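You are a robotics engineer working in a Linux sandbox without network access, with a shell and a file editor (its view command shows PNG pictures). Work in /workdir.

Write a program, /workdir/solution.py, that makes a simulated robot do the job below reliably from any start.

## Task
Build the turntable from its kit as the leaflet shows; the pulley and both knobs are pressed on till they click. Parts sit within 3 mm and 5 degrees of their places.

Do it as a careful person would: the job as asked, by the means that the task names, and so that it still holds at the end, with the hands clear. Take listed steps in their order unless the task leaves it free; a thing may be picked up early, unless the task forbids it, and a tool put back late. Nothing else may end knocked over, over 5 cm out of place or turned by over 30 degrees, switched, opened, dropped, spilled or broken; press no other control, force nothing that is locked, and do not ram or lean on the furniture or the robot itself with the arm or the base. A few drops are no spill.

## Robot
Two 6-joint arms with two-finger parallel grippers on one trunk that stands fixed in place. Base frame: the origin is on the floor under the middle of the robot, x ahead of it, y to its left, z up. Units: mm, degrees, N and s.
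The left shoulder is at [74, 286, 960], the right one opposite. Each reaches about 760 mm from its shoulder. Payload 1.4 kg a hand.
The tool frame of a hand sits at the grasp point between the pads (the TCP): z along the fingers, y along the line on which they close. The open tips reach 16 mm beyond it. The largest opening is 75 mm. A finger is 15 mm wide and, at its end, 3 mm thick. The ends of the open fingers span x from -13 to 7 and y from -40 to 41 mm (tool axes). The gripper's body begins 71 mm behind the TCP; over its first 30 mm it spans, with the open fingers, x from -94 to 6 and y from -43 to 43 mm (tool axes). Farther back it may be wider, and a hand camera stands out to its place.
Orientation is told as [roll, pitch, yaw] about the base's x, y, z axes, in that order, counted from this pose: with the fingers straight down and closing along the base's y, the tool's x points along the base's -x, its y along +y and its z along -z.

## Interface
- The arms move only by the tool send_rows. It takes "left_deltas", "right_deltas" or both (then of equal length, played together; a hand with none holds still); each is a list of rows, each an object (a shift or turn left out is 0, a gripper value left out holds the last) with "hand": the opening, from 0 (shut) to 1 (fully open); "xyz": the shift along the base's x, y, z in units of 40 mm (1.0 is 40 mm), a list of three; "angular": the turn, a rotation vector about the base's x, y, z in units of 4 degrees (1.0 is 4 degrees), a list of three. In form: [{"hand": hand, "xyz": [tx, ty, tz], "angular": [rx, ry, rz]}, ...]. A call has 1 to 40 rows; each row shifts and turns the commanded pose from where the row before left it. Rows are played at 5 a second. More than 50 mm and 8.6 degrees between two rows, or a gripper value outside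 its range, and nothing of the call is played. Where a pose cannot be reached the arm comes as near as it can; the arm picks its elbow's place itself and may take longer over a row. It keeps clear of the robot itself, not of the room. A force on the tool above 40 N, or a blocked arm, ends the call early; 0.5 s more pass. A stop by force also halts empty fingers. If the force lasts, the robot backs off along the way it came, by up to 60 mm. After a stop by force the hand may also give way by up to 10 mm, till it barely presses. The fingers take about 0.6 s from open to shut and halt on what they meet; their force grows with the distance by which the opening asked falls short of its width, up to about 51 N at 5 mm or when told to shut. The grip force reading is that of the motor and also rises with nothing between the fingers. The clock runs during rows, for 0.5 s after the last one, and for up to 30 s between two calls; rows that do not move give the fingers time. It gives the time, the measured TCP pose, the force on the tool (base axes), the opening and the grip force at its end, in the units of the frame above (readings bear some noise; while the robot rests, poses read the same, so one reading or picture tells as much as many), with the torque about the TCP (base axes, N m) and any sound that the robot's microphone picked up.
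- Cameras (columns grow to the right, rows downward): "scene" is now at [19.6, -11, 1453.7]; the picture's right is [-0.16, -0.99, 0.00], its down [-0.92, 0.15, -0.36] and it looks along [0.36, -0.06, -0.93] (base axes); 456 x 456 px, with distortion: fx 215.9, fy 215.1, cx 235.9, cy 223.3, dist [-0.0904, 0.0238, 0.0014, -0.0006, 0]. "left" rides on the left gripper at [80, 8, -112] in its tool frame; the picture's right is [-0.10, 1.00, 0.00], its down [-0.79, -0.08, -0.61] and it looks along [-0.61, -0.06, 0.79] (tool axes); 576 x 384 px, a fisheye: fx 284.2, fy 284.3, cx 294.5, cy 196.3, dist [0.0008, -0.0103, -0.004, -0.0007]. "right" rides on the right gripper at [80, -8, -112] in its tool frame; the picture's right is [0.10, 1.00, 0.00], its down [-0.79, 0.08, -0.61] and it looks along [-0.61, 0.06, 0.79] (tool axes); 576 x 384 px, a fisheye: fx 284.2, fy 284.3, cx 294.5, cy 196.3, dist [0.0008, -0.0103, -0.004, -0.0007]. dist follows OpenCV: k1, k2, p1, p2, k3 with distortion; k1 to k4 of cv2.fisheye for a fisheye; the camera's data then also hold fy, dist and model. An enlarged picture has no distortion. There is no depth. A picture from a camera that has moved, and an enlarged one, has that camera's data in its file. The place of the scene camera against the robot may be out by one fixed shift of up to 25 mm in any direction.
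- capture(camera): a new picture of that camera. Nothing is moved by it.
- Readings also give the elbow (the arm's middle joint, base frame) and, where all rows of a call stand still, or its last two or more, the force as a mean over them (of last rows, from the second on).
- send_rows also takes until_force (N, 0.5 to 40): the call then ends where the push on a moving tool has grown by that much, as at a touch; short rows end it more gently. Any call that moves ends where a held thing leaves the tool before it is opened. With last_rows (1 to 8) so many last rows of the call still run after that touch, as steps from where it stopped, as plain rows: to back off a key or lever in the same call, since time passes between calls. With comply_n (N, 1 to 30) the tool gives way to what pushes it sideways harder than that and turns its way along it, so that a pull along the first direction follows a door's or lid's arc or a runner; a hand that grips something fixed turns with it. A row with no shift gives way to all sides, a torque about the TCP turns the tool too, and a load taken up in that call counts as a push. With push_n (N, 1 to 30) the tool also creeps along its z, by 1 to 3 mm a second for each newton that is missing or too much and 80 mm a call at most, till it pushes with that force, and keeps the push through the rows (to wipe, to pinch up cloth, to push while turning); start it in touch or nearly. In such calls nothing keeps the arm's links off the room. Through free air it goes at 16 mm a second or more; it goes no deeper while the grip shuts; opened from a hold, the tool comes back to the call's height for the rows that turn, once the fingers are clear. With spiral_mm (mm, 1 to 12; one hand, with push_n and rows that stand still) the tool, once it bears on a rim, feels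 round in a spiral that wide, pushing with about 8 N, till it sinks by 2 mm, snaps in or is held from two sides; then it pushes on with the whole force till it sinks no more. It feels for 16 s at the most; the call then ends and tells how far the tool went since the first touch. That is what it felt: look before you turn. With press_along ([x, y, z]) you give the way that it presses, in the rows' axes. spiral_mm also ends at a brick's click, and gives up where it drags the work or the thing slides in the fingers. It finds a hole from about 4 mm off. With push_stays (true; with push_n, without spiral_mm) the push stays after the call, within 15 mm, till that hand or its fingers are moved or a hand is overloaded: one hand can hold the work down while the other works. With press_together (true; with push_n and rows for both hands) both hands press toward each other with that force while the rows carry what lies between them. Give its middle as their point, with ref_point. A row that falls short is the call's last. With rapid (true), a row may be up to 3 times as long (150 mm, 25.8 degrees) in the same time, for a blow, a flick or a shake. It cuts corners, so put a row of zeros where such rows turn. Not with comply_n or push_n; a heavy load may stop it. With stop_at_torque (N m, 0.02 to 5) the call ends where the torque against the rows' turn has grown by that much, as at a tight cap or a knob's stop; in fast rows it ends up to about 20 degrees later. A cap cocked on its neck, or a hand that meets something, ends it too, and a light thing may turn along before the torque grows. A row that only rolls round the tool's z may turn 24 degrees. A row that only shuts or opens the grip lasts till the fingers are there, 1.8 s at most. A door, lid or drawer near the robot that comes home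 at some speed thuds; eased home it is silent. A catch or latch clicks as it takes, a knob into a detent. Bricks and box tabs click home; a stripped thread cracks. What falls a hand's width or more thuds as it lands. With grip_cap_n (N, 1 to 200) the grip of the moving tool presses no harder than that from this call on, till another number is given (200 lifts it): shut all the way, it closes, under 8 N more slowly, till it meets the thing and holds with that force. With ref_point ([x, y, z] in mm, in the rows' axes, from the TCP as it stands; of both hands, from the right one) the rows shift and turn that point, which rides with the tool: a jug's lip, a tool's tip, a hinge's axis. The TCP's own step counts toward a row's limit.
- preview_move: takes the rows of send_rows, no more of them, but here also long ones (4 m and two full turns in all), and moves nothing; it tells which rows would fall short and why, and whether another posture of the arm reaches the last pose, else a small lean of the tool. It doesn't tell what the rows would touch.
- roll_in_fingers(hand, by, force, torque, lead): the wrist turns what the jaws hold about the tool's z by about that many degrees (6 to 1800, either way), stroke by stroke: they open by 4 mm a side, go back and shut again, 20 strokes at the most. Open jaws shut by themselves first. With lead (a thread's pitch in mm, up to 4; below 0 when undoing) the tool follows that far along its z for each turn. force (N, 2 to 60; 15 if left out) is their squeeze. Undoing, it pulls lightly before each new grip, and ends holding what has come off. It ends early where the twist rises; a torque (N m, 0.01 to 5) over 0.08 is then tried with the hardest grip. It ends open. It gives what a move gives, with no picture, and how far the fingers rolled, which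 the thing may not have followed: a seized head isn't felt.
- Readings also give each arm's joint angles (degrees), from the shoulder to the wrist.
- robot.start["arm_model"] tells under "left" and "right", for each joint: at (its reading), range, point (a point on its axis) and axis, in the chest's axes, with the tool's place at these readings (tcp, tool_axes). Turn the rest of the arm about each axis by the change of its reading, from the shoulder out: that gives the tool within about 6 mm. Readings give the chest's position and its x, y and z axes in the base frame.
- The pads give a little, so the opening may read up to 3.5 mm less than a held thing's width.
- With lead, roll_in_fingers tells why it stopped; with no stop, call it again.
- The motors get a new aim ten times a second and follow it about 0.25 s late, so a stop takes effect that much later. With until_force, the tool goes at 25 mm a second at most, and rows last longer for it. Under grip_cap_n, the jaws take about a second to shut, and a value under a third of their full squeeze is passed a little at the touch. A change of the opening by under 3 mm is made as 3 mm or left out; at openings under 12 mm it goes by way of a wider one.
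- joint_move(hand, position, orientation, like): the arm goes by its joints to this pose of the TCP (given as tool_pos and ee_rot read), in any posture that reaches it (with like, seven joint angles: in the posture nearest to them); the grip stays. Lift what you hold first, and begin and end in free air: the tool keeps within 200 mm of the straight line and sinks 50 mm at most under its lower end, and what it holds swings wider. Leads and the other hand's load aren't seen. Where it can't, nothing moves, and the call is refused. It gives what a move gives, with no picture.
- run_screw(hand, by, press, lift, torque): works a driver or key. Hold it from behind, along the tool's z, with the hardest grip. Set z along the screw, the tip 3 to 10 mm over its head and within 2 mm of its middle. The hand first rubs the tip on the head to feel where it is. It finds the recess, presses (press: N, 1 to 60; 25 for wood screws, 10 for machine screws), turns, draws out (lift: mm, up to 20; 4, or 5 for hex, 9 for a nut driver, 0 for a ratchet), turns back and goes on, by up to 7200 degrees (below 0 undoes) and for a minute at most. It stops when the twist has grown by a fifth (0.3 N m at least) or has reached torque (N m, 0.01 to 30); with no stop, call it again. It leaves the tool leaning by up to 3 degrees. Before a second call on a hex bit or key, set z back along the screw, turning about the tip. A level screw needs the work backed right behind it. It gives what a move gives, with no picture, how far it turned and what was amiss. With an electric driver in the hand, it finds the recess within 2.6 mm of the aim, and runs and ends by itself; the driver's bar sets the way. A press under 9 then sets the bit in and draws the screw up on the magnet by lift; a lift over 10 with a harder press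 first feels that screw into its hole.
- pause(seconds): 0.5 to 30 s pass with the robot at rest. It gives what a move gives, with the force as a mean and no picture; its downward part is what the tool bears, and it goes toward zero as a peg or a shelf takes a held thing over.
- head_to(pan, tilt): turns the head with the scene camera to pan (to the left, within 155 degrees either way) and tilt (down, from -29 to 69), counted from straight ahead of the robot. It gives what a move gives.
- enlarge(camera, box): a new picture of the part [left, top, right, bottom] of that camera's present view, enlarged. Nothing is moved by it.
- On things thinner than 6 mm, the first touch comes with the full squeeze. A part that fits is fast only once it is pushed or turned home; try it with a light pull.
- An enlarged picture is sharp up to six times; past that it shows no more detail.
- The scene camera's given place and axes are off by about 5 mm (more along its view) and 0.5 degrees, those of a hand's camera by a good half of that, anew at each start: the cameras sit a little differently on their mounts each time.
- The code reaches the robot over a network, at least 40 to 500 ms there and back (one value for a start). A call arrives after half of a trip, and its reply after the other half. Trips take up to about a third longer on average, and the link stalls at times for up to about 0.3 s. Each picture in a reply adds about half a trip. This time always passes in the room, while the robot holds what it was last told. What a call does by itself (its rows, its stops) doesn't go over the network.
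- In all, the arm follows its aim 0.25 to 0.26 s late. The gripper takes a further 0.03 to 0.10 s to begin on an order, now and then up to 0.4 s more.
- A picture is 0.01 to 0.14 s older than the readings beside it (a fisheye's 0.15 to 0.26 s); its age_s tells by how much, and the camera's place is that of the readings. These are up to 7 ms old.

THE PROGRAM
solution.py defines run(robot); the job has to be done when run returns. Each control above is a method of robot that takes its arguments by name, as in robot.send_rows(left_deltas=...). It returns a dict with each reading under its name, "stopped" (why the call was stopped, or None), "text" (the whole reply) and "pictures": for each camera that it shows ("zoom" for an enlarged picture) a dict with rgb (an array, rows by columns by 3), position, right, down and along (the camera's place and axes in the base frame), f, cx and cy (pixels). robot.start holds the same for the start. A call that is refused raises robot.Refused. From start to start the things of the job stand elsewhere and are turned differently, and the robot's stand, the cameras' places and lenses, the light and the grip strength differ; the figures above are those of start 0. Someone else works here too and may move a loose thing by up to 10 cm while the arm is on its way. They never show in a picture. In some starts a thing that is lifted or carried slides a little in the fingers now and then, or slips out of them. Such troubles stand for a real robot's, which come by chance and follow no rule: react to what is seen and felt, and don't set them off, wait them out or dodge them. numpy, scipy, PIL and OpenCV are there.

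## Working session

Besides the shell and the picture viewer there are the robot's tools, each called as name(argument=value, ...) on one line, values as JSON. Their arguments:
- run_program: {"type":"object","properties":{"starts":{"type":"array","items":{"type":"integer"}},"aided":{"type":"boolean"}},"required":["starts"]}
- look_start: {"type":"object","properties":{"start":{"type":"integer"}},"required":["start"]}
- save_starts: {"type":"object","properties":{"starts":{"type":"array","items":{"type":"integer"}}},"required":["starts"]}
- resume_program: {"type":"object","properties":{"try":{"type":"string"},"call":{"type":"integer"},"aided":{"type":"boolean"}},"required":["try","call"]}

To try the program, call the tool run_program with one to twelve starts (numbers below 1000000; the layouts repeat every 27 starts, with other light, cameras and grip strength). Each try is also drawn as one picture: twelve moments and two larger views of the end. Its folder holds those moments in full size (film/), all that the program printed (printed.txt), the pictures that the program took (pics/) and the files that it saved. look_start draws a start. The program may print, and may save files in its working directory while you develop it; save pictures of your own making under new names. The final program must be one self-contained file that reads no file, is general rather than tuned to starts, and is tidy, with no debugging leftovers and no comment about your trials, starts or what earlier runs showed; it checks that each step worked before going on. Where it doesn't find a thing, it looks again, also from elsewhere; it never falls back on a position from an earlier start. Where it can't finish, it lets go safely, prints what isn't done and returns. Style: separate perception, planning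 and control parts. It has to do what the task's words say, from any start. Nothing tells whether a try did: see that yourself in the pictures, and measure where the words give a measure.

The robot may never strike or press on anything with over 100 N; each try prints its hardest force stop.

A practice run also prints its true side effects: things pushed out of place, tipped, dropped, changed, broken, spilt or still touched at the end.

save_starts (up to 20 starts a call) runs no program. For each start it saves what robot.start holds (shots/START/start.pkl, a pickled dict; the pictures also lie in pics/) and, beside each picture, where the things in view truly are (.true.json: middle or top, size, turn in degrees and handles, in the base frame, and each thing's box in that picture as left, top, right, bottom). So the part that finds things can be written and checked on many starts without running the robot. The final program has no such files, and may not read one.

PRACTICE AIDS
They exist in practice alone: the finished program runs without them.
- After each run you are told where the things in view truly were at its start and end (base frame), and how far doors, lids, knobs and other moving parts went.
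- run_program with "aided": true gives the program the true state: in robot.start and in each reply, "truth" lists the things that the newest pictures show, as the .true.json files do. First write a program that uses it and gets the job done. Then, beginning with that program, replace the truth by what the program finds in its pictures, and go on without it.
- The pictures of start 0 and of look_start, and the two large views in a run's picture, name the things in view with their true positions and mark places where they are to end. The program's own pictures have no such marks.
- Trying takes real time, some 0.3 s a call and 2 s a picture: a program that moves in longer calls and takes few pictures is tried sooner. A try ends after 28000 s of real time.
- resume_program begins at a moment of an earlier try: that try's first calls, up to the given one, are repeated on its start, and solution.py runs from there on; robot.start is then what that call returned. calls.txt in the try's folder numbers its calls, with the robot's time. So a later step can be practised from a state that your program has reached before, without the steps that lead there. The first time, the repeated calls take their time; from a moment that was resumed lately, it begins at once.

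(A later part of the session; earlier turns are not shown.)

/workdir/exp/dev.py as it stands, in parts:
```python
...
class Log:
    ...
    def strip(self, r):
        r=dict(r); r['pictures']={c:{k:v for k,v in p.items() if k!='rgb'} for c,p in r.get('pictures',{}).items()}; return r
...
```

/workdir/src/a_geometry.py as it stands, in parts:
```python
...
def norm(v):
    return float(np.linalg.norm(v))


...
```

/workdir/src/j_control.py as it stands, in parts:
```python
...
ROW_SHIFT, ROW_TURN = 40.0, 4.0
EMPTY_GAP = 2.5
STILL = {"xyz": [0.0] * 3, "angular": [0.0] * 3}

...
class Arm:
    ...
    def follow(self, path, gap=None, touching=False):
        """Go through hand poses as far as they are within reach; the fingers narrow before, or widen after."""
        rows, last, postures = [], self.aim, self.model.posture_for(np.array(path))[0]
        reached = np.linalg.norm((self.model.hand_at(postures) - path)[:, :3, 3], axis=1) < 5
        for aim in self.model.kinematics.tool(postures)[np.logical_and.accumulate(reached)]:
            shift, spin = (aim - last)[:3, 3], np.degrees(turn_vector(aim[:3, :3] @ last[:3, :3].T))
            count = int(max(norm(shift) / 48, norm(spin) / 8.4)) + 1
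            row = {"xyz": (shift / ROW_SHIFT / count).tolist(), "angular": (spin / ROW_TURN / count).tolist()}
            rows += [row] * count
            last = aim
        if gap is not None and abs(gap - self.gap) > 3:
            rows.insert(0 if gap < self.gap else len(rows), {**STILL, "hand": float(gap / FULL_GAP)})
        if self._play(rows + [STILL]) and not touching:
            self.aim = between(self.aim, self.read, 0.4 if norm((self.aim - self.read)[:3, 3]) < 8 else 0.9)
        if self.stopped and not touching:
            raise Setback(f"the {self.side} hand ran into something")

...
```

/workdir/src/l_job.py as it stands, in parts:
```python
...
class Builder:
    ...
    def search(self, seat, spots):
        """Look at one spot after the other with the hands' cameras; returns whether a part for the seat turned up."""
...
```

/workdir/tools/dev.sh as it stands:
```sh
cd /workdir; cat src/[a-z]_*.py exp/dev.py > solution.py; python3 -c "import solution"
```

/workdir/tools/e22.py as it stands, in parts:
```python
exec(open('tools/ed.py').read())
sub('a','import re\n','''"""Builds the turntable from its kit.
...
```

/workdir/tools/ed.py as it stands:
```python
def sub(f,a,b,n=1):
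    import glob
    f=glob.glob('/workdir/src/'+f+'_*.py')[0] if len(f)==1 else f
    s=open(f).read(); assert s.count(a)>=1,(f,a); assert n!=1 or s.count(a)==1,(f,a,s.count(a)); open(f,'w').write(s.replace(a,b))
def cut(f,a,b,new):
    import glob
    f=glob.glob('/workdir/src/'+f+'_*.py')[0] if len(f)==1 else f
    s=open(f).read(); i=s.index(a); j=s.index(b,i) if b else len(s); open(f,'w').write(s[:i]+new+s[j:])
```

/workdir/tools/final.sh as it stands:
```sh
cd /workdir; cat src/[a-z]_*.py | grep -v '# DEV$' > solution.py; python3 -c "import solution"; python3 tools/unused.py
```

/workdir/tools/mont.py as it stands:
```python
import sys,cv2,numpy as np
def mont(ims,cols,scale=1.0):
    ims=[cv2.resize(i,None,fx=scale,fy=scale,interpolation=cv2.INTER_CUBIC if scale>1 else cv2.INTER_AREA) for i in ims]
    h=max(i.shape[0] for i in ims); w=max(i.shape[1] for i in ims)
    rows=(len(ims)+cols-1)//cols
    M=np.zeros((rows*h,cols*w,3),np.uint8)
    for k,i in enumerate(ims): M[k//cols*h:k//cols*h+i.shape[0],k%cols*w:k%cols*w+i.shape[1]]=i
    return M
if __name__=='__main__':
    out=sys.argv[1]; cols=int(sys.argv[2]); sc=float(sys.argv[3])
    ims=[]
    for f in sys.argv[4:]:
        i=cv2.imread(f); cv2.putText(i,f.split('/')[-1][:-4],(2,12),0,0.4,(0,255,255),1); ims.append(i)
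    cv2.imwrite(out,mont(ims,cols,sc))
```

```bash
cd /workdir && cat src/l_job.py src/z_run.py; sed -n 1,40p src/a_geometry.py; grep -n -E "BOARD_HALF =|TABLE_AREA =|DECK_Z =|^TABLE =" src/*.py; cat tools/slips.py
```

```text
# ============================================================================
# The job
# ============================================================================

MISHAPS = (Setback, ValueError, IndexError, cv2.error)      # a senseless picture can also upset the arithmetic


class Builder:
    """Builds the turntable step by step, as the leaflet shows."""

    TRIES = 14          # for each part, counting stops on the way
    SEARCH_RADIUS = 85

    def __init__(self, robot):
        self.robot, self.bench = Link(robot), Bench()
        self.scene = SceneCamera(self.robot, self.bench)
        self.hands = {side: Hand(self.robot, side, self.bench) for side in ARM_ROOTS}
        self.router = None
        self.in_doubt = True    # whether things may have moved unseen
        self.failed = []        # the legs that didn't work for the part in hand

    def build(self):
        """Fit the parts in their order, as far as that works, and get the hands clear."""
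        for seat in BUILD_ORDER:
            if not self.fit(seat):
                break
            print(f"{seat.label}: fitted")
        for _ in range(3):
            try:
                self.clear_hands()
                break
            except MISHAPS as setback:
                print(setback)
        left = [seat.label for seat in BUILD_ORDER if seat.label not in self.bench.fitted]
        print("Not done: " + ", ".join(left) if left else "The turntable is built.")

    def fit(self, seat):
        spots, self.bench.refuted, self.failed = self.spots(), [], []
        for _ in range(self.TRIES):
            try:
                if self.in_doubt or not self.loose(seat):
                    self.take_stock()
                    self.in_doubt = False
                if not (self.loose(seat) or self.search(seat, spots)):
                    print(f"{seat.label}: can't be found")
                    break
                if self.deliver(seat, *self.take(seat)):
                    return True
            except MISHAPS as setback:
                print(f"{seat.label}: {setback}")
                self.in_doubt = True
        return False

    def loose(self, seat):
        return [part for part in self.bench.loose if part.name == seat.kind]

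    def use(self, side):
        """That hand, with the other one out of its way."""
        for other in set(self.hands) - {side}:
            self.hands[other].park()
        return self.hands[side]

    def clear_hands(self):
        """Put down what is held, and take both arms aside."""
        for hand in self.hands.values():
            if hand.arm.part:
                self.put_down(hand)
            if self.bench.trunk:
                hand.withdraw()
            hand.park()

    def put_down(self, hand):
        """Set the held part down at a stop, else where it came from, else where it is."""
        arm = hand.arm
        for choose in (lambda: self.router.next_place(arm.side, arm.held, arm.width, np.inf)[0], hand.former_place):
            try:
                where = choose() if arm.holds_well else None
                if where is not None:
                    hand.withdraw()
                    hand.carry(shifted(where, HOVER * Z))
                    hand.set_down(where)
            except MISHAPS as setback:
                print(setback)
        if arm.part:
            hand.set_down_here()

    def take_stock(self):
        """Look over the whole table; where needed, also tie the arms to what is seen."""
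        self.clear_hands()
        if not any(self.scene.survey(pan) for pan in (0, 12, -12)):
            raise Setback("the plinth can't be found")
        if not self.bench.trunk:
            self.bench.trunk = Thing(TRUNK, self.scene.base @ pose(None, self.robot.start["chest position"]), "trunk")
        adrift = {side: hand for side, hand in self.hands.items() if not hand.calibrated}
        for hand in adrift.values():
            hand.model.base = self.scene.base
        for side, hand in adrift.items():
            self.use(side).calibrate()
            self.bench.trunk.pose[:2, 3] += (hand.model.root - apply(self.bench.trunk.pose, ARM_ROOTS[side]))[:2] / 2

    def spots(self):
        """Places to look at, and the merit asked of a find: twice over the table, then with an open mind."""
        for least in (VERY_LIKELY, LIKELY):
            yield from ((spot, least) for spot in spots_to_search(self.bench, self.scene.eye, self.SEARCH_RADIUS))
            self.bench.refuted = []

    def search(self, seat, spots):
        """Look at one spot after the other with the hands' cameras; returns whether a part for the seat turned up."""
        last_seen = [(part.middle * (1, 1, 0), LIKELY) for part in self.bench.lost if part.name == seat.kind]
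        for spot, least in chain(last_seen, spots):
            ways = {side: lookout(hand.model, hand.camera.mount, spot, self.bench.obstacles())
                    for side, hand in self.hands.items()}
            side = min(ways, key=lambda name: ways[name][0])
            if np.isfinite(ways[side][0]):
                hand = self.use(side)
                hand.travel(ways[side][1])
                hand.camera.locate(4000)
                hand.camera.search(spot, self.SEARCH_RADIUS, least)
            if self.loose(seat):
                return True
        return False

    def take(self, seat):
        """Pick up the part that is easiest to bring to the seat; returns the hand that holds it, and its leg."""
        models = {side: hand.model for side, hand in self.hands.items()}
        routers = {part: Router(seat.kind, self.bench.place_of(seat), seat.entry - seat.home + HOVER, models,
                                self.bench.obstacles(part), self.failed) for part in self.loose(seat)}

        def plan(choices, inertia):
            hands = {side: each.arm.hand for side, each in self.hands.items()}
            ways = [(choice, routers[choice].first_leg(choice, hands, inertia)) for choice in choices]
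            choice, way = min(ways, key=lambda entry: entry[1].cost)
            if np.isinf(way.cost):
                self.bench.refute(choice)
                raise Setback(f"the {choice.name} can't be gripped where it seems to be")
            choice.pose = way.part
            return choice, way

        part, leg = plan(routers, 0.6)
        self.router = routers[part]
        try:
            for inertia in (1.5, 5, 15):
                hand = self.use(leg.side)
                if not hand.approach(part, leg):
                    self.bench.refute(part)
                    raise Setback(f"the {part.name} isn't where it was seen")
                leg = plan([part], inertia)[1]
                if hand.arm.side == leg.side and angle_of(leg.part @ leg.grip @ inverse(hand.arm.hand)) < 25:
                    break
            self.use(leg.side).pick(part, leg)
        except Setback:
            if part in self.bench.loose:
                self.failed.append(leg)
            raise
        return self.hands[leg.side], leg

    def deliver(self, seat, hand, leg):
        """Take the held part to its seat or to a stop on the way; returns whether it is fitted."""
        arm, part = hand.arm, hand.arm.part
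        for beyond in (0, 1.3, 0, 2.6, -1.5):
            held = arm.held
            where, at_seat = self.router.next_place(arm.side, held, arm.width, leg.flaw)
            where = hand.former_place() if where is None else where
            hand.carry(shifted(where, (HOVER + at_seat * (seat.entry - seat.home)) * Z))
            if arm.has_slid(held):
                continue
            if not at_seat:
                if not hand.set_down(where):
                    raise Setback(f"the {part.name} isn't where it was set down")
                return False
            try:
                if hand.insert(seat, where, beyond):
                    return self.accept(seat, hand, part, where)
            except Slip as slip:
                print(f"{seat.label}: {slip}")
                return self.accept(seat, hand, part, where)
        self.failed.append(leg)
        raise Setback(f"the {seat.label} doesn't go home")

    def accept(self, seat, hand, part, where):
        """Let go of a part at its seat and look at it; returns whether it is fitted."""
        brought_home = hand.arm.holds_well
        hand.release(part)
        sits = hand.check_fit(part, where, 5 if brought_home and not seat.rocks else 2.5, 2.2 if seat.rocks else 4.5)
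        if seat.clicks:
            sits, self.in_doubt = brought_home or self.robot.clicked, not self.robot.clicked
        if not (brought_home if sits is None else sits):
            print(f"{seat.label}: doesn't sit right")
            return False
        part.pose = where
        self.bench.loose.remove(part)
        self.bench.fitted[seat.label] = part
        return True


def run(robot):
    Builder(robot).build()
"""Builds the turntable from its kit.

Perception fits models of the board, the plinth and the parts to the edges in pictures: the scene camera takes
stock of the table, and each hand's camera tells where that hand, its load and the seat truly are.
Planning picks a hand and a grip for each part, stops at which to grip it anew, and paths that keep clear.
Control moves the arms by looking again at each fine step, and presses what has to click.
The job fits the parts in the leaflet's order, checks each one, and looks anew after any setback.
"""
import re
from collections import namedtuple
from functools import cache, cached_property
from itertools import chain, product

import cv2
import numpy as np
from scipy.spatial import ConvexHull
from scipy.spatial.transform import Rotation

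# ============================================================================
# Geometry. A pose is a 4 x 4 matrix; lengths are in mm.
# ============================================================================

X, Y, Z = np.eye(3)
FINGERS_DOWN = np.diag([-1.0, 1.0, -1.0])


def unit(v):
    v = np.asarray(v, float)
    return v / np.maximum(np.linalg.norm(v, axis=-1, keepdims=True), 1e-12)


def norm(v):
    return float(np.linalg.norm(v))


def best_of(entries):
    """The entry whose first item is the greatest."""
    return max(entries, key=lambda entry: entry[0])


src/d_kit.py:8:BOARD_HALF = np.array([190.0, 440.0])
src/d_kit.py:11:DECK_Z = 40.0       # the top of the plinth
src/g_find.py:10:TABLE_AREA = np.array([[-230.0, -495.0], [310.0, 495.0]])
src/g_find.py:13:TABLE = Thing(Shape([*BARE_TABLE.shape.solids, block(2 * BOARD_HALF, -300, 0, None)]), np.eye(4), "table and board")
import pickle,re,glob,sys
import numpy as np
np.set_printoptions(precision=0,suppress=True)
for f in sorted(glob.glob('runs/*/log.pkl')):
    try: L=pickle.load(open(f,'rb'))
    except Exception as e: continue
    L=L[0] if isinstance(L,tuple) else L
    if isinstance(L,dict): continue
    last=L[0][2]; P=open(f.replace('log.pkl','printed.txt')).read()
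    for i,e in enumerate(L):
        n,k,r=e[:3]
        if n=='send_rows' and 'left the tool' in (r.get('stopped') or ''):
            side=[s for s in('left','right') if s+'_deltas' in k][0]
            row=int(re.search(r'row (\d+)',r['stopped'])[1]); R=np.array([x.get('xyz',[0,0,0]) for x in k[side+'_deltas']])*40
            m=re.search(r'\n *(%d|%d) +\d+ SETBACK (.*)'%(i,i+1),P)
            print(f[5:17],i,(m[2][:22] if m else '?'),'row %d/%d'%(row,len(R)),'from',np.array(last[side+'_tool_pos']),'at',np.array(r[side+'_tool_pos']),'v',R[max(row-3,0)]*5,r.get('heard',''),L[i+1][2].get('heard',''))
        if 'left_tool_pos' in r: last=r
```

```bash
cd /workdir && cat exp/dev.py; cat tools/lib.py | head -60; ls tools exp
```

```text
# ---- development wrapper ----
import pickle, time, traceback, sys
np.set_printoptions(precision=1, suppress=True, linewidth=200)
class Log:
    def __init__(self, robot):
        self.r=robot; self.start=robot.start; self.Refused=robot.Refused; self.log=[('start',{},self.strip(robot.start))]; self.last=robot.start
    def strip(self, r):
        r=dict(r); r['pictures']={c:{k:v for k,v in p.items() if k!='rgb'} for c,p in r.get('pictures',{}).items()}; return r
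    def __getattr__(self, n):
        def f(**k):
            r=getattr(self.r,n)(**k); self.log.append((n,k,self.strip(r)))
            for c,p in r.get('pictures',{}).items(): p['id']=(len(self.log)-1,c)
            if 'left_tool_pos' in r: self.last=r
            extra={a:b for a,b in r.items() if a not in self.start and 'mean' not in a and 'allow a turn' not in a and a not in('truth','stops so far') and 'stopped in' not in a}
            if r['stopped'] or 'heard' in r or (extra and n=='send_rows'): say('!!',(r['stopped'] or '')[:75],*extra.values())
            return r
        return f
LOG=None; FITS=[]; STACK=[]; MARK=[0]
def say(*a): print('%4d %4.0f'%(len(LOG.log)-1,LOG.last['clock']),*a,flush=True)
def wrap_method(cls,name,after=None):
    inner=getattr(cls,name)
    def f(self,*a,**k):
        STACK.append(name); n=len(FITS); t=time.process_time()
        try: r=inner(self,*a,**k)
        finally: STACK.pop()
        if after: after(self,r,FITS[n:],time.process_time()-t,*a)
        return r
    setattr(cls,name,f)
_vi=View.__init__
def _view(self,p): _vi(self,p); self.id=p.get('id')
View.__init__=_view
_fi=Fit.__init__
def _fit(self,views,things,doubt,others=(),pivot=None,**k):
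    _fi(self,views,things,doubt,others,pivot,**k)
    if 'survey' not in STACK and 'search' not in STACK and 'mistaken' not in STACK and CAM:
        c=CAM[0]
        FITS.append(dict(n=len(FITS),what=STACK[-1] if STACK else '',stack=list(STACK),views=[(v.id,v.pose) for v in views],things=[(t.name,t.pose) for t in things],others=[(t.name,t.pose) for t in others],doubt=doubt,pivot=pivot,k=k,motion=self.motion,score=self.score,count=self.count,error=self.error,gap=c.arm.gap,mount=c.mount,side=c.arm.side,hand=c.arm.hand))
Fit.__init__=_fit
CAM=[]
wrap_method(HandCamera,'_place',lambda s,*a: CAM.__setitem__(slice(None),[s]))
def sc(F): return '#%d '%F[0]['n']+','.join('%.2f'%f['score'] for f in F)+'/%d'%F[-1]['count'] if F else ''
def tl(p): return '%s t%.1f'%(p[:3,3],angle_between(p[:3,2],Z))
def hd(h): return '%s ax%s'%(h[:3,3],np.degrees([np.arctan2(h[0,2],-h[2,2]),np.arcsin(h[1,2])]))
wrap_method(SceneCamera,'survey',lambda s,r,F,t,*a: say('survey',r,'%.0fs'%t,tl(s.bench.plinth.pose),'%.1f'%yaw_of(s.bench.plinth.pose),'; '.join('%s %s t%.0f %.2f'%(p.name,p.middle.round().astype(int),angle_between(p.pose[:3,2],Z),getattr(p,'merit',0)) for p in s.bench.loose),'MISSING',s.bench.missing()) if r else say('survey failed'))
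wrap_method(HandCamera,'calibrate',lambda s,r,F,t,*a: say('  mount',sc(F),s.mount[:3,3]))
wrap_method(HandCamera,'locate',lambda s,r,F,t,*a: say('    loc',sc(F),s.arm.hand[:3,3],'d',(s.arm.hand-s.before)[:3,3],'%.1f'%angle_of(s.arm.hand@inverse(s.before)),'F',s.arm.force,'gap',s.arm.gap))
wrap_method(HandCamera,'inspect',lambda s,r,F,t,p,*a: say('  inspect',r,sc(F),p.name,tl(p.pose)))
wrap_method(HandCamera,'track',lambda s,r,F,t,p,*a: say('    track',r,sc(F),tl(p.pose),'free',tl(F[0]['motion']@F[0]['things'][0][1])))
wrap_method(HandCamera,'measure_held',lambda s,r,F,t,*a: say('    held',sc(F),hd(s.arm.held),'at',tl(s.arm.part.pose)))
wrap_method(HandCamera,'find_seat',lambda s,r,F,t,seat: r is not None and say('  seat',sc(F),r[:3,3],(r-s.bench.place_of(seat))[:2,3]))
wrap_method(HandCamera,'measure_fitted')
wrap_method(Router,'first_leg',lambda s,r,F,t,w,*a: say('  leg',s.kind,r.side,hd(inverse(r.grip)),'lean %.0f'%angle_between((r.part@r.grip)[:3,2],-Z),'cost %.1f'%r.cost,'b',s.breadth,'%.1fs'%t))
wrap_method(Router,'next_place',lambda s,r,F,t,side,held,*a: say('  next',r[0] is not None and tl(r[0])+' lean %.0f'%angle_between((r[0]@inverse(held))[:3,2],-Z),r[1],'%.1fs'%t))
def _lack(s,r,F,t,*a):
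    if s.lack>1:
        c=s.info[2]; o=min(s.obstacles,key=lambda o:o.distance(c[None])[0]); say('  travel','lack' if o is BEYOND or s.lack<6 else 'LACK','%.1f'%s.lack,o.name,*s.info)
wrap_method(Pathfinder,'across',_lack); wrap_method(Hand,'travel')
wrap_method(Hand,'_line_up',lambda s,r,F,t,w: say('  lined',(s.arm.part.pose-w)[:3,3],np.degrees(turn_vector((s.arm.part.pose@inverse(w))[:3,:3])),len([f for f in F if f['what']=='locate'])))
wrap_method(Hand,'_lower',lambda s,r,F,t,w,h,*a: say('  lower to %.1f at'%(h-w[2,3]),(s.arm.part.pose-w)[:3,3],np.degrees(turn_vector((s.arm.part.pose@inverse(w))[:3,:3])),'F',s.arm.force,'CLICK' if s.robot.clicked else ''))
wrap_method(Hand,'_enter_fork',lambda s,r,F,t,w: say('  fork yaw %.1f tube %.1f at'%(np.degrees(turn_vector((r@inverse(w))[:3,:3]))[2],apply(inverse(w)@s.arm.part.pose,TUBE_IN_FORK)[2]),(s.arm.part.pose-w)[:3,3],np.degrees(turn_vector((s.arm.part.pose@inverse(w))[:3,:3])),'F',s.arm.force))
wrap_method(Hand,'_press',lambda s,r,F,t,w,f,*a: say('  press',f,'F',s.arm.force,'over',(s.arm.read-s.arm.aim)[:3,3],'at',(s.arm.part.pose-w)[:3,3],'CLICK' if s.robot.clicked else ''))
wrap_method(Hand,'check_fit',lambda s,r,F,t,p,w,*a: say('  check',p.name,r,sc([f for f in F if f['what']!='locate']),(p.pose-w)[:3,3],'%.1f'%angle_of(p.pose@inverse(w))))
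wrap_method(HandCamera,'search',lambda s,r,F,t,spot,*a: say('  SEARCH',spot,'%.0fs'%t,'; '.join('%s %s t%.0f %.2f'%(p.name,p.middle.round().astype(int),angle_between(p.pose[:3,2],Z),p.merit) for p in s.bench.loose if norm(p.seen_from-s.wide.eye)<1),'MISSING',s.bench.missing()))
_mi=mistaken
def mistaken(v,p,o):
    STACK.append('mistaken'); r=_mi(v,p,o); STACK.pop(); S=mistaken.scores
    if S: say('  kinds','MISTAKEN' if r else '',p.name,'%.2f'%S[p.name],'%s %.2f'%max([i for i in S.items() if i[0]!=p.name],key=lambda i:i[1]))
    return r
wrap_method(Hand,'insert',lambda s,r,F,t,seat,*a: r or say('  RETRY',seat.label))
wrap_method(Arm,'grip',lambda s,r,F,t,*a: say('  grip',s.gap,LOG.last[s.side+'_gripper_force'],hd(s.held)))
for _n in ('pick','set_down','approach'): wrap_method(Hand,_n)
_se=Setback.__init__
def _setback(s,*a): Exception.__init__(s,*a); say('SETBACK',*a)
Setback.__init__=_setback
MISHAPS=(Setback,)
_run=run
def run(robot):
    global LOG
    LOG=Log(robot); t=time.process_time()
    try: _run(LOG)
    except Exception: traceback.print_exc(file=sys.stdout)
    finally:
        pickle.dump((LOG.log,FITS),open('log.pkl','wb'))
        say('cpu %.0f'%(time.process_time()-t)); print(' '*3000)
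import glob,os,json,pickle,sys,time
for _f in sorted(glob.glob('/workdir/src/[a-y]_*.py')):
    exec(compile(open(_f).read(),_f,'exec'))
from mont import mont
np.set_printoptions(precision=2,suppress=True,linewidth=170)
def loadpic(f):
    p=json.load(open(f[:-4]+'.json')); p['rgb']=cv2.imread(f)[...,::-1]; return p
def loadview(f): return View(loadpic(f))
def save(name,rgb): cv2.imwrite('/workdir/v/'+name+'.png',np.ascontiguousarray(rgb[...,::-1]) if rgb.ndim==3 else rgb)
def truth(s):
    T={}
    for c in ['scene','left','right']:
        for t in json.load(open(f'/workdir/shots/{s%27}/pics/000_{c}.true.json'))['things']:
            T[(t['name'],tuple(t['centre']))]=t
    return list(T.values())
def draw(view,things,others=(),scale=1,step=3,crop=None,img=None):
    o=Outline(view,things,others,step); sup=o.support()
    im=view.rgb if img is None else img; off=np.zeros(2)
    if crop is not None:
        c=np.rint(view.project(things[0].middle) if np.isscalar(crop) else crop[:2]).astype(int); h=crop if np.isscalar(crop) else crop[2]
        im=cv2.getRectSubPix(im,(2*h+1,2*h+1),(float(c[0]),float(c[1]))); off=c-h
    im=cv2.resize(im,None,fx=scale,fy=scale,interpolation=cv2.INTER_CUBIC)
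    for p,s in zip(o.pixels,sup):
        q=(p-off+0.5)*scale-0.5
        cv2.circle(im,(int(q[0]*16),int(q[1]*16)),10,(0,255,255) if s>0.4 else (255,0,255),-1,cv2.LINE_AA,4)
    return im
def find_board_dev(v,s):
    B=np.array([t for t in truth(s) if 'board' in t['name']][0]['centre'],float); B[2]=759
    v.pose=shifted(v.told,-B)
    P=[t for t in truth(s) if 'plinth' in t['name']][0]
    pl=Thing(PLINTH,pose(turn(Z,P['yaw']),[P['centre'][0]-B[0],P['centre'][1]-B[1],0]),'plinth')
    base=[Thing(BOARD,np.eye(4)),Thing(HOLDERS,np.eye(4))]
    f=locate_camera([v],base,spread(12,0.5),np.zeros(3),[pl],step=10,tries=4000)
    f=locate_camera([v],base,spread(2,0.3),np.zeros(3),[pl],step=6)
    return B,pl,base,f
def rd(r,h): return pose(Rotation.from_euler('xyz',r[h+'_ee_rot'],degrees=True).as_matrix()@FINGERS_DOWN,r[h+'_tool_pos'])
def plot(E,labels=(),size=(1700,250),lim=None):
    E=np.array(E,float).reshape(len(E),-1); W,H=size; im=np.full((H,W,3),255,np.uint8); lo,hi=(E.min(),E.max()) if lim is None else lim
    fy=lambda y:H-8-(y-lo)/(hi-lo+1e-9)*(H-16); xs=np.linspace(30,W-5,len(E)); st=10**np.floor(np.log10((hi-lo)/1.5+1e-9))
    for y in np.arange(np.ceil(lo/st)*st,hi+1e-9,st): cv2.line(im,(0,int(fy(y))),(W,int(fy(y))),(210,210,210)); cv2.putText(im,'%g'%round(y,4),(0,int(fy(y))),0,.35,(0,0,0))
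    for k in range(E.shape[1]): cv2.polylines(im,[np.c_[xs,fy(E[:,k])].astype(np.int32)],False,[(220,0,0),(0,160,0),(0,0,255),(0,0,0),(200,0,200),(0,170,170)][k%6],1,cv2.LINE_AA)
    for i,t in labels: cv2.putText(im,str(t),(int(xs[i]),10),0,.35,(0,0,0)); cv2.line(im,(int(xs[i]),0),(int(xs[i]),H),(230,230,230))
    return im
def short(n): return 'tone arm' if n=='tone arm' else 'idler' if 'idler' in n else n.split()[-1]
def mosaic(d): return stitch([loadview(f) for f in sorted(glob.glob(f'/workdir/runs/{d}/pics/*zoom.png'))[:10]])
class Run:
    def __init__(s,d):
        s.d=d=glob.glob(f'/workdir/runs/{d}')[-1]; calls=[l.split() for l in open(d+'/calls.txt') if l.strip()]
        s.pic=dict(zip([int(c[0]) for c in calls if c[3] in('capture','enlarge')],sorted([f for f in glob.glob(d+'/pics/*.png') if '/000_' not in f],key=lambda f:int(os.path.basename(f).split('_')[0]))))
        if os.path.exists(d+'/log.pkl'): s.log,s.fits=pickle.load(open(d+'/log.pkl','rb'))
    def im(s,c): return cv2.imread(s.pic[c])[...,::-1].copy()
    def things(s,L): return [Thing({'board':BOARD,'holders':HOLDERS,'plinth':PLINTH,'leaflet':LEAFLET,**SHAPES}[n],p,n) for n,p in L]
    def fit(s,n):
        f=s.fits[n]; V=[]
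        for (c,_),p in f['views']:
            v=loadview(s.pic[c]); v.pose=p; v.covered=lambda seen,pts,f=f: fingers_hide(f['gap'],f['mount'][:3,3],apply(f['mount']@inverse(seen.pose),pts)); V.append(v)
        return f,V,s.things(f['things']),s.things(f['others'])
    def draw(s,n,k=-1,before=False):
        f,V,T,O=s.fit(n); im=draw(V[k],T if before else [t.moved(f['motion']) for t in T],O,step=6); cv2.putText(im,'%s #%d %s %.2f'%(s.d.split('/')[-1],n,f['what'],f['score']),(4,18),0,.6,(255,255,0),2); return im
exp:
common.py
deaf.py
dev.py
drop.py
e1.py
e2.py
e3.py
e4.py
e5.py
e6.py
fork.py
ring.py

tools:
cal.py
cal_parts.py
cal_plinth.py
depth.py
det.py
detall.sh
dev.sh
e20.py
e20b.py
e21.py
e22.py
ed.py
errs.py
ev.sh
exp.sh
final.sh
flip.py
insp.py
kinds.py
lib.py
mont.py
plans.py
prep.py
rep.sh
replay.py
rim.py
scene.py
sh.sh
show.py
slips.py
t_board.py
t_board2.py
t_first.py
t_fork.py
t_iso.py
t_make.py
t_miss.py
t_plinth.py
t_sag.py
unused.py
why.py
```

```bash
cd /workdir && cat > tools/slips2.py <<'EOF'
import pickle,re,glob,sys
import numpy as np
np.set_printoptions(precision=0,suppress=True)
out=[];seen=set()
for f in sorted(glob.glob('runs/*/log.pkl')):
    try: L=pickle.load(open(f,'rb'))
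    except Exception as e: continue
    L=L[0] if isinstance(L,tuple) else L
    if isinstance(L,dict): continue
    P=open(f.replace('log.pkl','printed.txt')).read().split('\n')
    lines=[(int(m[1]),m[2]) for m in (re.match(r' *(\d+) +\d+ (.*)',l) for l in P) if m]
    last=L[0][2]
    for i,e in enumerate(L):
        n,k,r=e[:3]
        if n=='send_rows' and 'left the tool' in (r.get('stopped') or ''):
            side=[s for s in('left','right') if s+'_deltas' in k][0]
            row=int(re.search(r'row (\d+)',r['stopped'])[1]); R=np.array([x.get('xyz',[0,0,0]) for x in k[side+'_deltas']])*40
            sb=[t for c,t in lines if c in(i,i+1) and 'slipped' in t]
            held=[t for c,t in lines if c<i and t.strip().startswith('held')]
            if sb and held:
                name=re.search(r'the (.*) slipped',sb[0])[1]
                p0=np.array(re.search(r'at \[(.*?)\]',held[-1])[1].split(),float); t0=float(re.search(r' t([\d.]+)$',held[-1])[1])
                p=p0+np.array(r[side+'_tool_pos'])-np.array(last[side+'_tool_pos'])
                ins=[t for c,t in lines if c>i and 'inspect True' in t and name in t]
                q,t=None,None
                if ins: q=np.array(re.search(r'\[(.*?)\]',ins[0])[1].split(),float); t=float(re.search(r' t([\d.]+)$',ins[0])[1])
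                v=R[max(row-3,0)]*5
                key=(f.split('start')[1].split('/')[0],name,row)
                if key not in seen:
                    seen.add(key)
                    out.append((np.linalg.norm(v[:2]),'%s %-8s row %2d/%2d v %3.0f vz %4.0f at %s t%.0f -> %s'%(f[5:17].strip('/l'),name,row,len(R),np.linalg.norm(v[:2]),v[2],p,t0,'LOST' if q is None else 'd %.0f t%.0f'%(np.linalg.norm((q-p)[:2]),t))))
        if 'left_tool_pos' in r: last=r
for v,s in sorted(out): print(s.replace('_start','/'))
EOF
python tools/slips2.py
```

```text
023/77 weight   row  7/ 7 v   0 vz   23 at [89. 97. 98.] t0 -> d 402 t0
014/2 platter  row  8/21 v   0 vz   35 at [-81. 292. 127.] t0 -> d 13 t0
033/136 weight   row  4/27 v   0 vz   95 at [-157. -377.   82.] t1 -> d 2 t0
029/114 pulley   row  6/ 6 v   0 vz   31 at [-30.  37.  54.] t2 -> d 335 t0
030/131 knob     row  6/19 v   0 vz   51 at [ -19. -280.   95.] t0 -> d 10 t0
026/121 tone arm row  7/ 7 v   0 vz   23 at [  97. -114.   45.] t0 -> d 125 t0
012/10 motor    row  4/19 v   0 vz  112 at [-38. 410.  66.] t1 -> d 2 t1
024/94 tone arm row  7/27 v   0 vz   92 at [  94. -241.  124.] t1 -> d 31 t0
033/141 platter  row  4/28 v   0 vz   96 at [-92. 301.  96.] t0 -> d 5 t0
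029/109 ring     row  6/ 6 v   0 vz   31 at [-165. -166.   22.] t0 -> d 1 t0
024/88 ring     row  5/30 v   0 vz  127 at [-178. -259.   98.] t1 -> d 2 t0
026/121 weight   row  7/ 7 v   1 vz   23 at [  98. -114.   97.] t0 -> d 403 t0
014/10 weight   row  6/31 v   1 vz  111 at [-137. -420.  111.] t0 -> d 4 t0
030/160 weight   row  7/27 v   1 vz   94 at [-171. -333.  127.] t0 -> d 9 t0
014/13 spindle  row  6/ 6 v   1 vz   30 at [-164.  154.   41.] t104 -> d 22 t105
026/121 weight   row  6/ 6 v   1 vz   31 at [  96. -113.   98.] t0 -> d 404 t0
024/88 ring     row  6/27 v   1 vz  131 at [ 43. 369. 123.] t0 -> LOST
027/121 tone arm row  6/27 v   1 vz  126 at [  93. -240.  120.] t1 -> d 19 t0
025/96 pulley   row  7/ 7 v   1 vz   23 at [-31.  35.  54.] t1 -> d 301 t0
026/103 platter  row  6/28 v   1 vz  129 at [-87. 301. 124.] t1 -> d 8 t0
029/114 pillar   row  4/16 v   1 vz  116 at [164.  26.  66.] t1 -> d 6 t1
030/131 idler    row  6/23 v   1 vz  120 at [  -2. -154.  113.] t0 -> d 77 t0
020/53 knob     row  5/37 v   1 vz  133 at [-125. -389.  106.] t1 -> d 1 t0
024/88 ring     row  7/27 v   1 vz   95 at [ 37. 366. 125.] t0 -> d 19 t0
033/144 pulley   row  5/ 6 v   1 vz   38 at [-32.  36.  52.] t1 -> d 505 t87
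029/109 rest     row  5/23 v   1 vz  103 at [-166. -168.   82.] t1 -> d 14 t91
016/28 platter  row  3/25 v   1 vz   31 at [-92. 300.  68.] t0 -> d 2 t0
030/131 ring     row  4/24 v   1 vz   95 at [-150. -149.   81.] t0 -> LOST
022/68 weight   row  6/28 v   1 vz  129 at [-169. -365.  119.] t1 -> d 2 t0
023/73 platter  row  6/ 6 v   1 vz   31 at [ 40. 107.  82.] t0 -> d 217 t0
014/2 platter  row  7/ 7 v   1 vz   23 at [ 39. 107.  82.] t1 -> d 232 t0
025/96 weight   row  4/28 v   2 vz   93 at [-114. -366.   75.] t0 -> d 1 t0
024/85 tone arm row  7/26 v   2 vz   93 at [-171.   19.  123.] t0 -> d 28 t0
024/85 weight   row  5/27 v   2 vz  131 at [-130. -417.  109.] t0 -> d 4 t0
021/57 mat      row  8/22 v   2 vz   35 at [144. 306. 130.] t0 -> d 13 t0
012/10 pillar   row  8/39 v   3 vz   -2 at [-102. -339.  117.] t92 -> LOST
026/121 knob     row  5/23 v   5 vz   70 at [ 157. -260.   78.] t1 -> d 6 t2
026/95 ring     row 13/40 v   7 vz   -2 at [-119. -299.  124.] t1 -> d 5 t0
033/143 tone arm row 10/40 v   7 vz   27 at [  59. -237.  169.] t0 -> d 6 t0
023/69 mat      row  6/23 v  15 vz  130 at [140. 331. 124.] t0 -> d 3 t0
023/77 ring     row  8/40 v  17 vz  120 at [-159. -131.  165.] t1 -> d 28 t0
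023/73 mat      row  4/23 v  19 vz   93 at [126. 333.  97.] t0 -> d 9 t0
033/143 idler    row  8/22 v  19 vz    0 at [  53. -407.  105.] t1 -> d 24 t0
024/88 ring     row 10/29 v  20 vz   -1 at [ 53. 353. 126.] t1 -> d 37 t0
030/129 ring     row  5/24 v  25 vz  133 at [  61. -440.   99.] t30 -> d 35 t91
030/160 mat      row  7/21 v  25 vz   94 at [ 72. 317. 126.] t0 -> d 5 t0
030/129 tone arm row  5/29 v  30 vz  128 at [  77. -242.   97.] t0 -> d 13 t0
033/139 pulley   row  9/21 v  35 vz    9 at [-157. -113.  101.] t1 -> d 411 t30
033/142 pulley   row 11/38 v  37 vz    1 at [ -51. -258.  104.] t87 -> d 46 t91
024/94 spindle  row  8/40 v  45 vz  105 at [-213.  225.  164.] t104 -> d 72 t104
023/76 motor    row 13/34 v  84 vz    8 at [  30. -338.  107.] t1 -> LOST
030/146 knob     row 22/27 v 100 vz  -14 at [-101.  108.   86.] t1 -> d 44 t0
033/142 pulley   row 13/26 v 128 vz    8 at [ -13. -245.  105.] t1 -> d 74 t88
029/116 motor    row 11/22 v 147 vz   31 at [ -68. -294.  127.] t0 -> d 123 t166
029/111 weight   row 18/31 v 158 vz   12 at [ -22. -228.  160.] t1 -> d 58 t0
024/85 spindle  row 13/25 v 166 vz   12 at [ -49. -258.   94.] t0 -> d 31 t105
013/10 pulley   row 18/32 v 166 vz    1 at [ 149. -140.  100.] t1 -> d 73 t46
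021/66 bearing  row 11/17 v 166 vz    3 at [ 16. -45.  80.] t0 -> d 65 t78
029/109 weight   row 17/27 v 179 vz    8 at [ -27. -168.  156.] t1 -> d 63 t0
021/56 pulley   row 16/23 v 190 vz   -2 at [31. 28. 92.] t1 -> d 81 t0
```

```bash
cd /workdir && python - <<'EOF'
exec(open('tools/ed.py').read())
sub('j','''EMPTY_GAP = 2.5
''','''CARRY_PACE = 12.0       # the most that a row takes a held part sideways; one that falls at speed rolls far
EMPTY_GAP = 2.5
''')
sub('j','''            count = int(max(norm(shift) / 48, norm(spin) / 8.4)) + 1
''','''            count = int(max(norm(shift) / 48, norm(spin) / 8.4, norm(shift[:2]) / CARRY_PACE if self.part else 0)) + 1
''')
EOF
sh tools/final.sh && sh tools/dev.sh && cp -r src bak/src_035 && diff -r src bak/src_034
```

```text
2620 lines
diff -r src/j_control.py bak/src_034/j_control.py
8d7
< CARRY_PACE = 12.0       # the most that a row takes a held part sideways; one that falls at speed rolls far
71c70
<             count = int(max(norm(shift) / 48, norm(spin) / 8.4, norm(shift[:2]) / CARRY_PACE if self.part else 0)) + 1
---
>             count = int(max(norm(shift) / 48, norm(spin) / 8.4)) + 1
```

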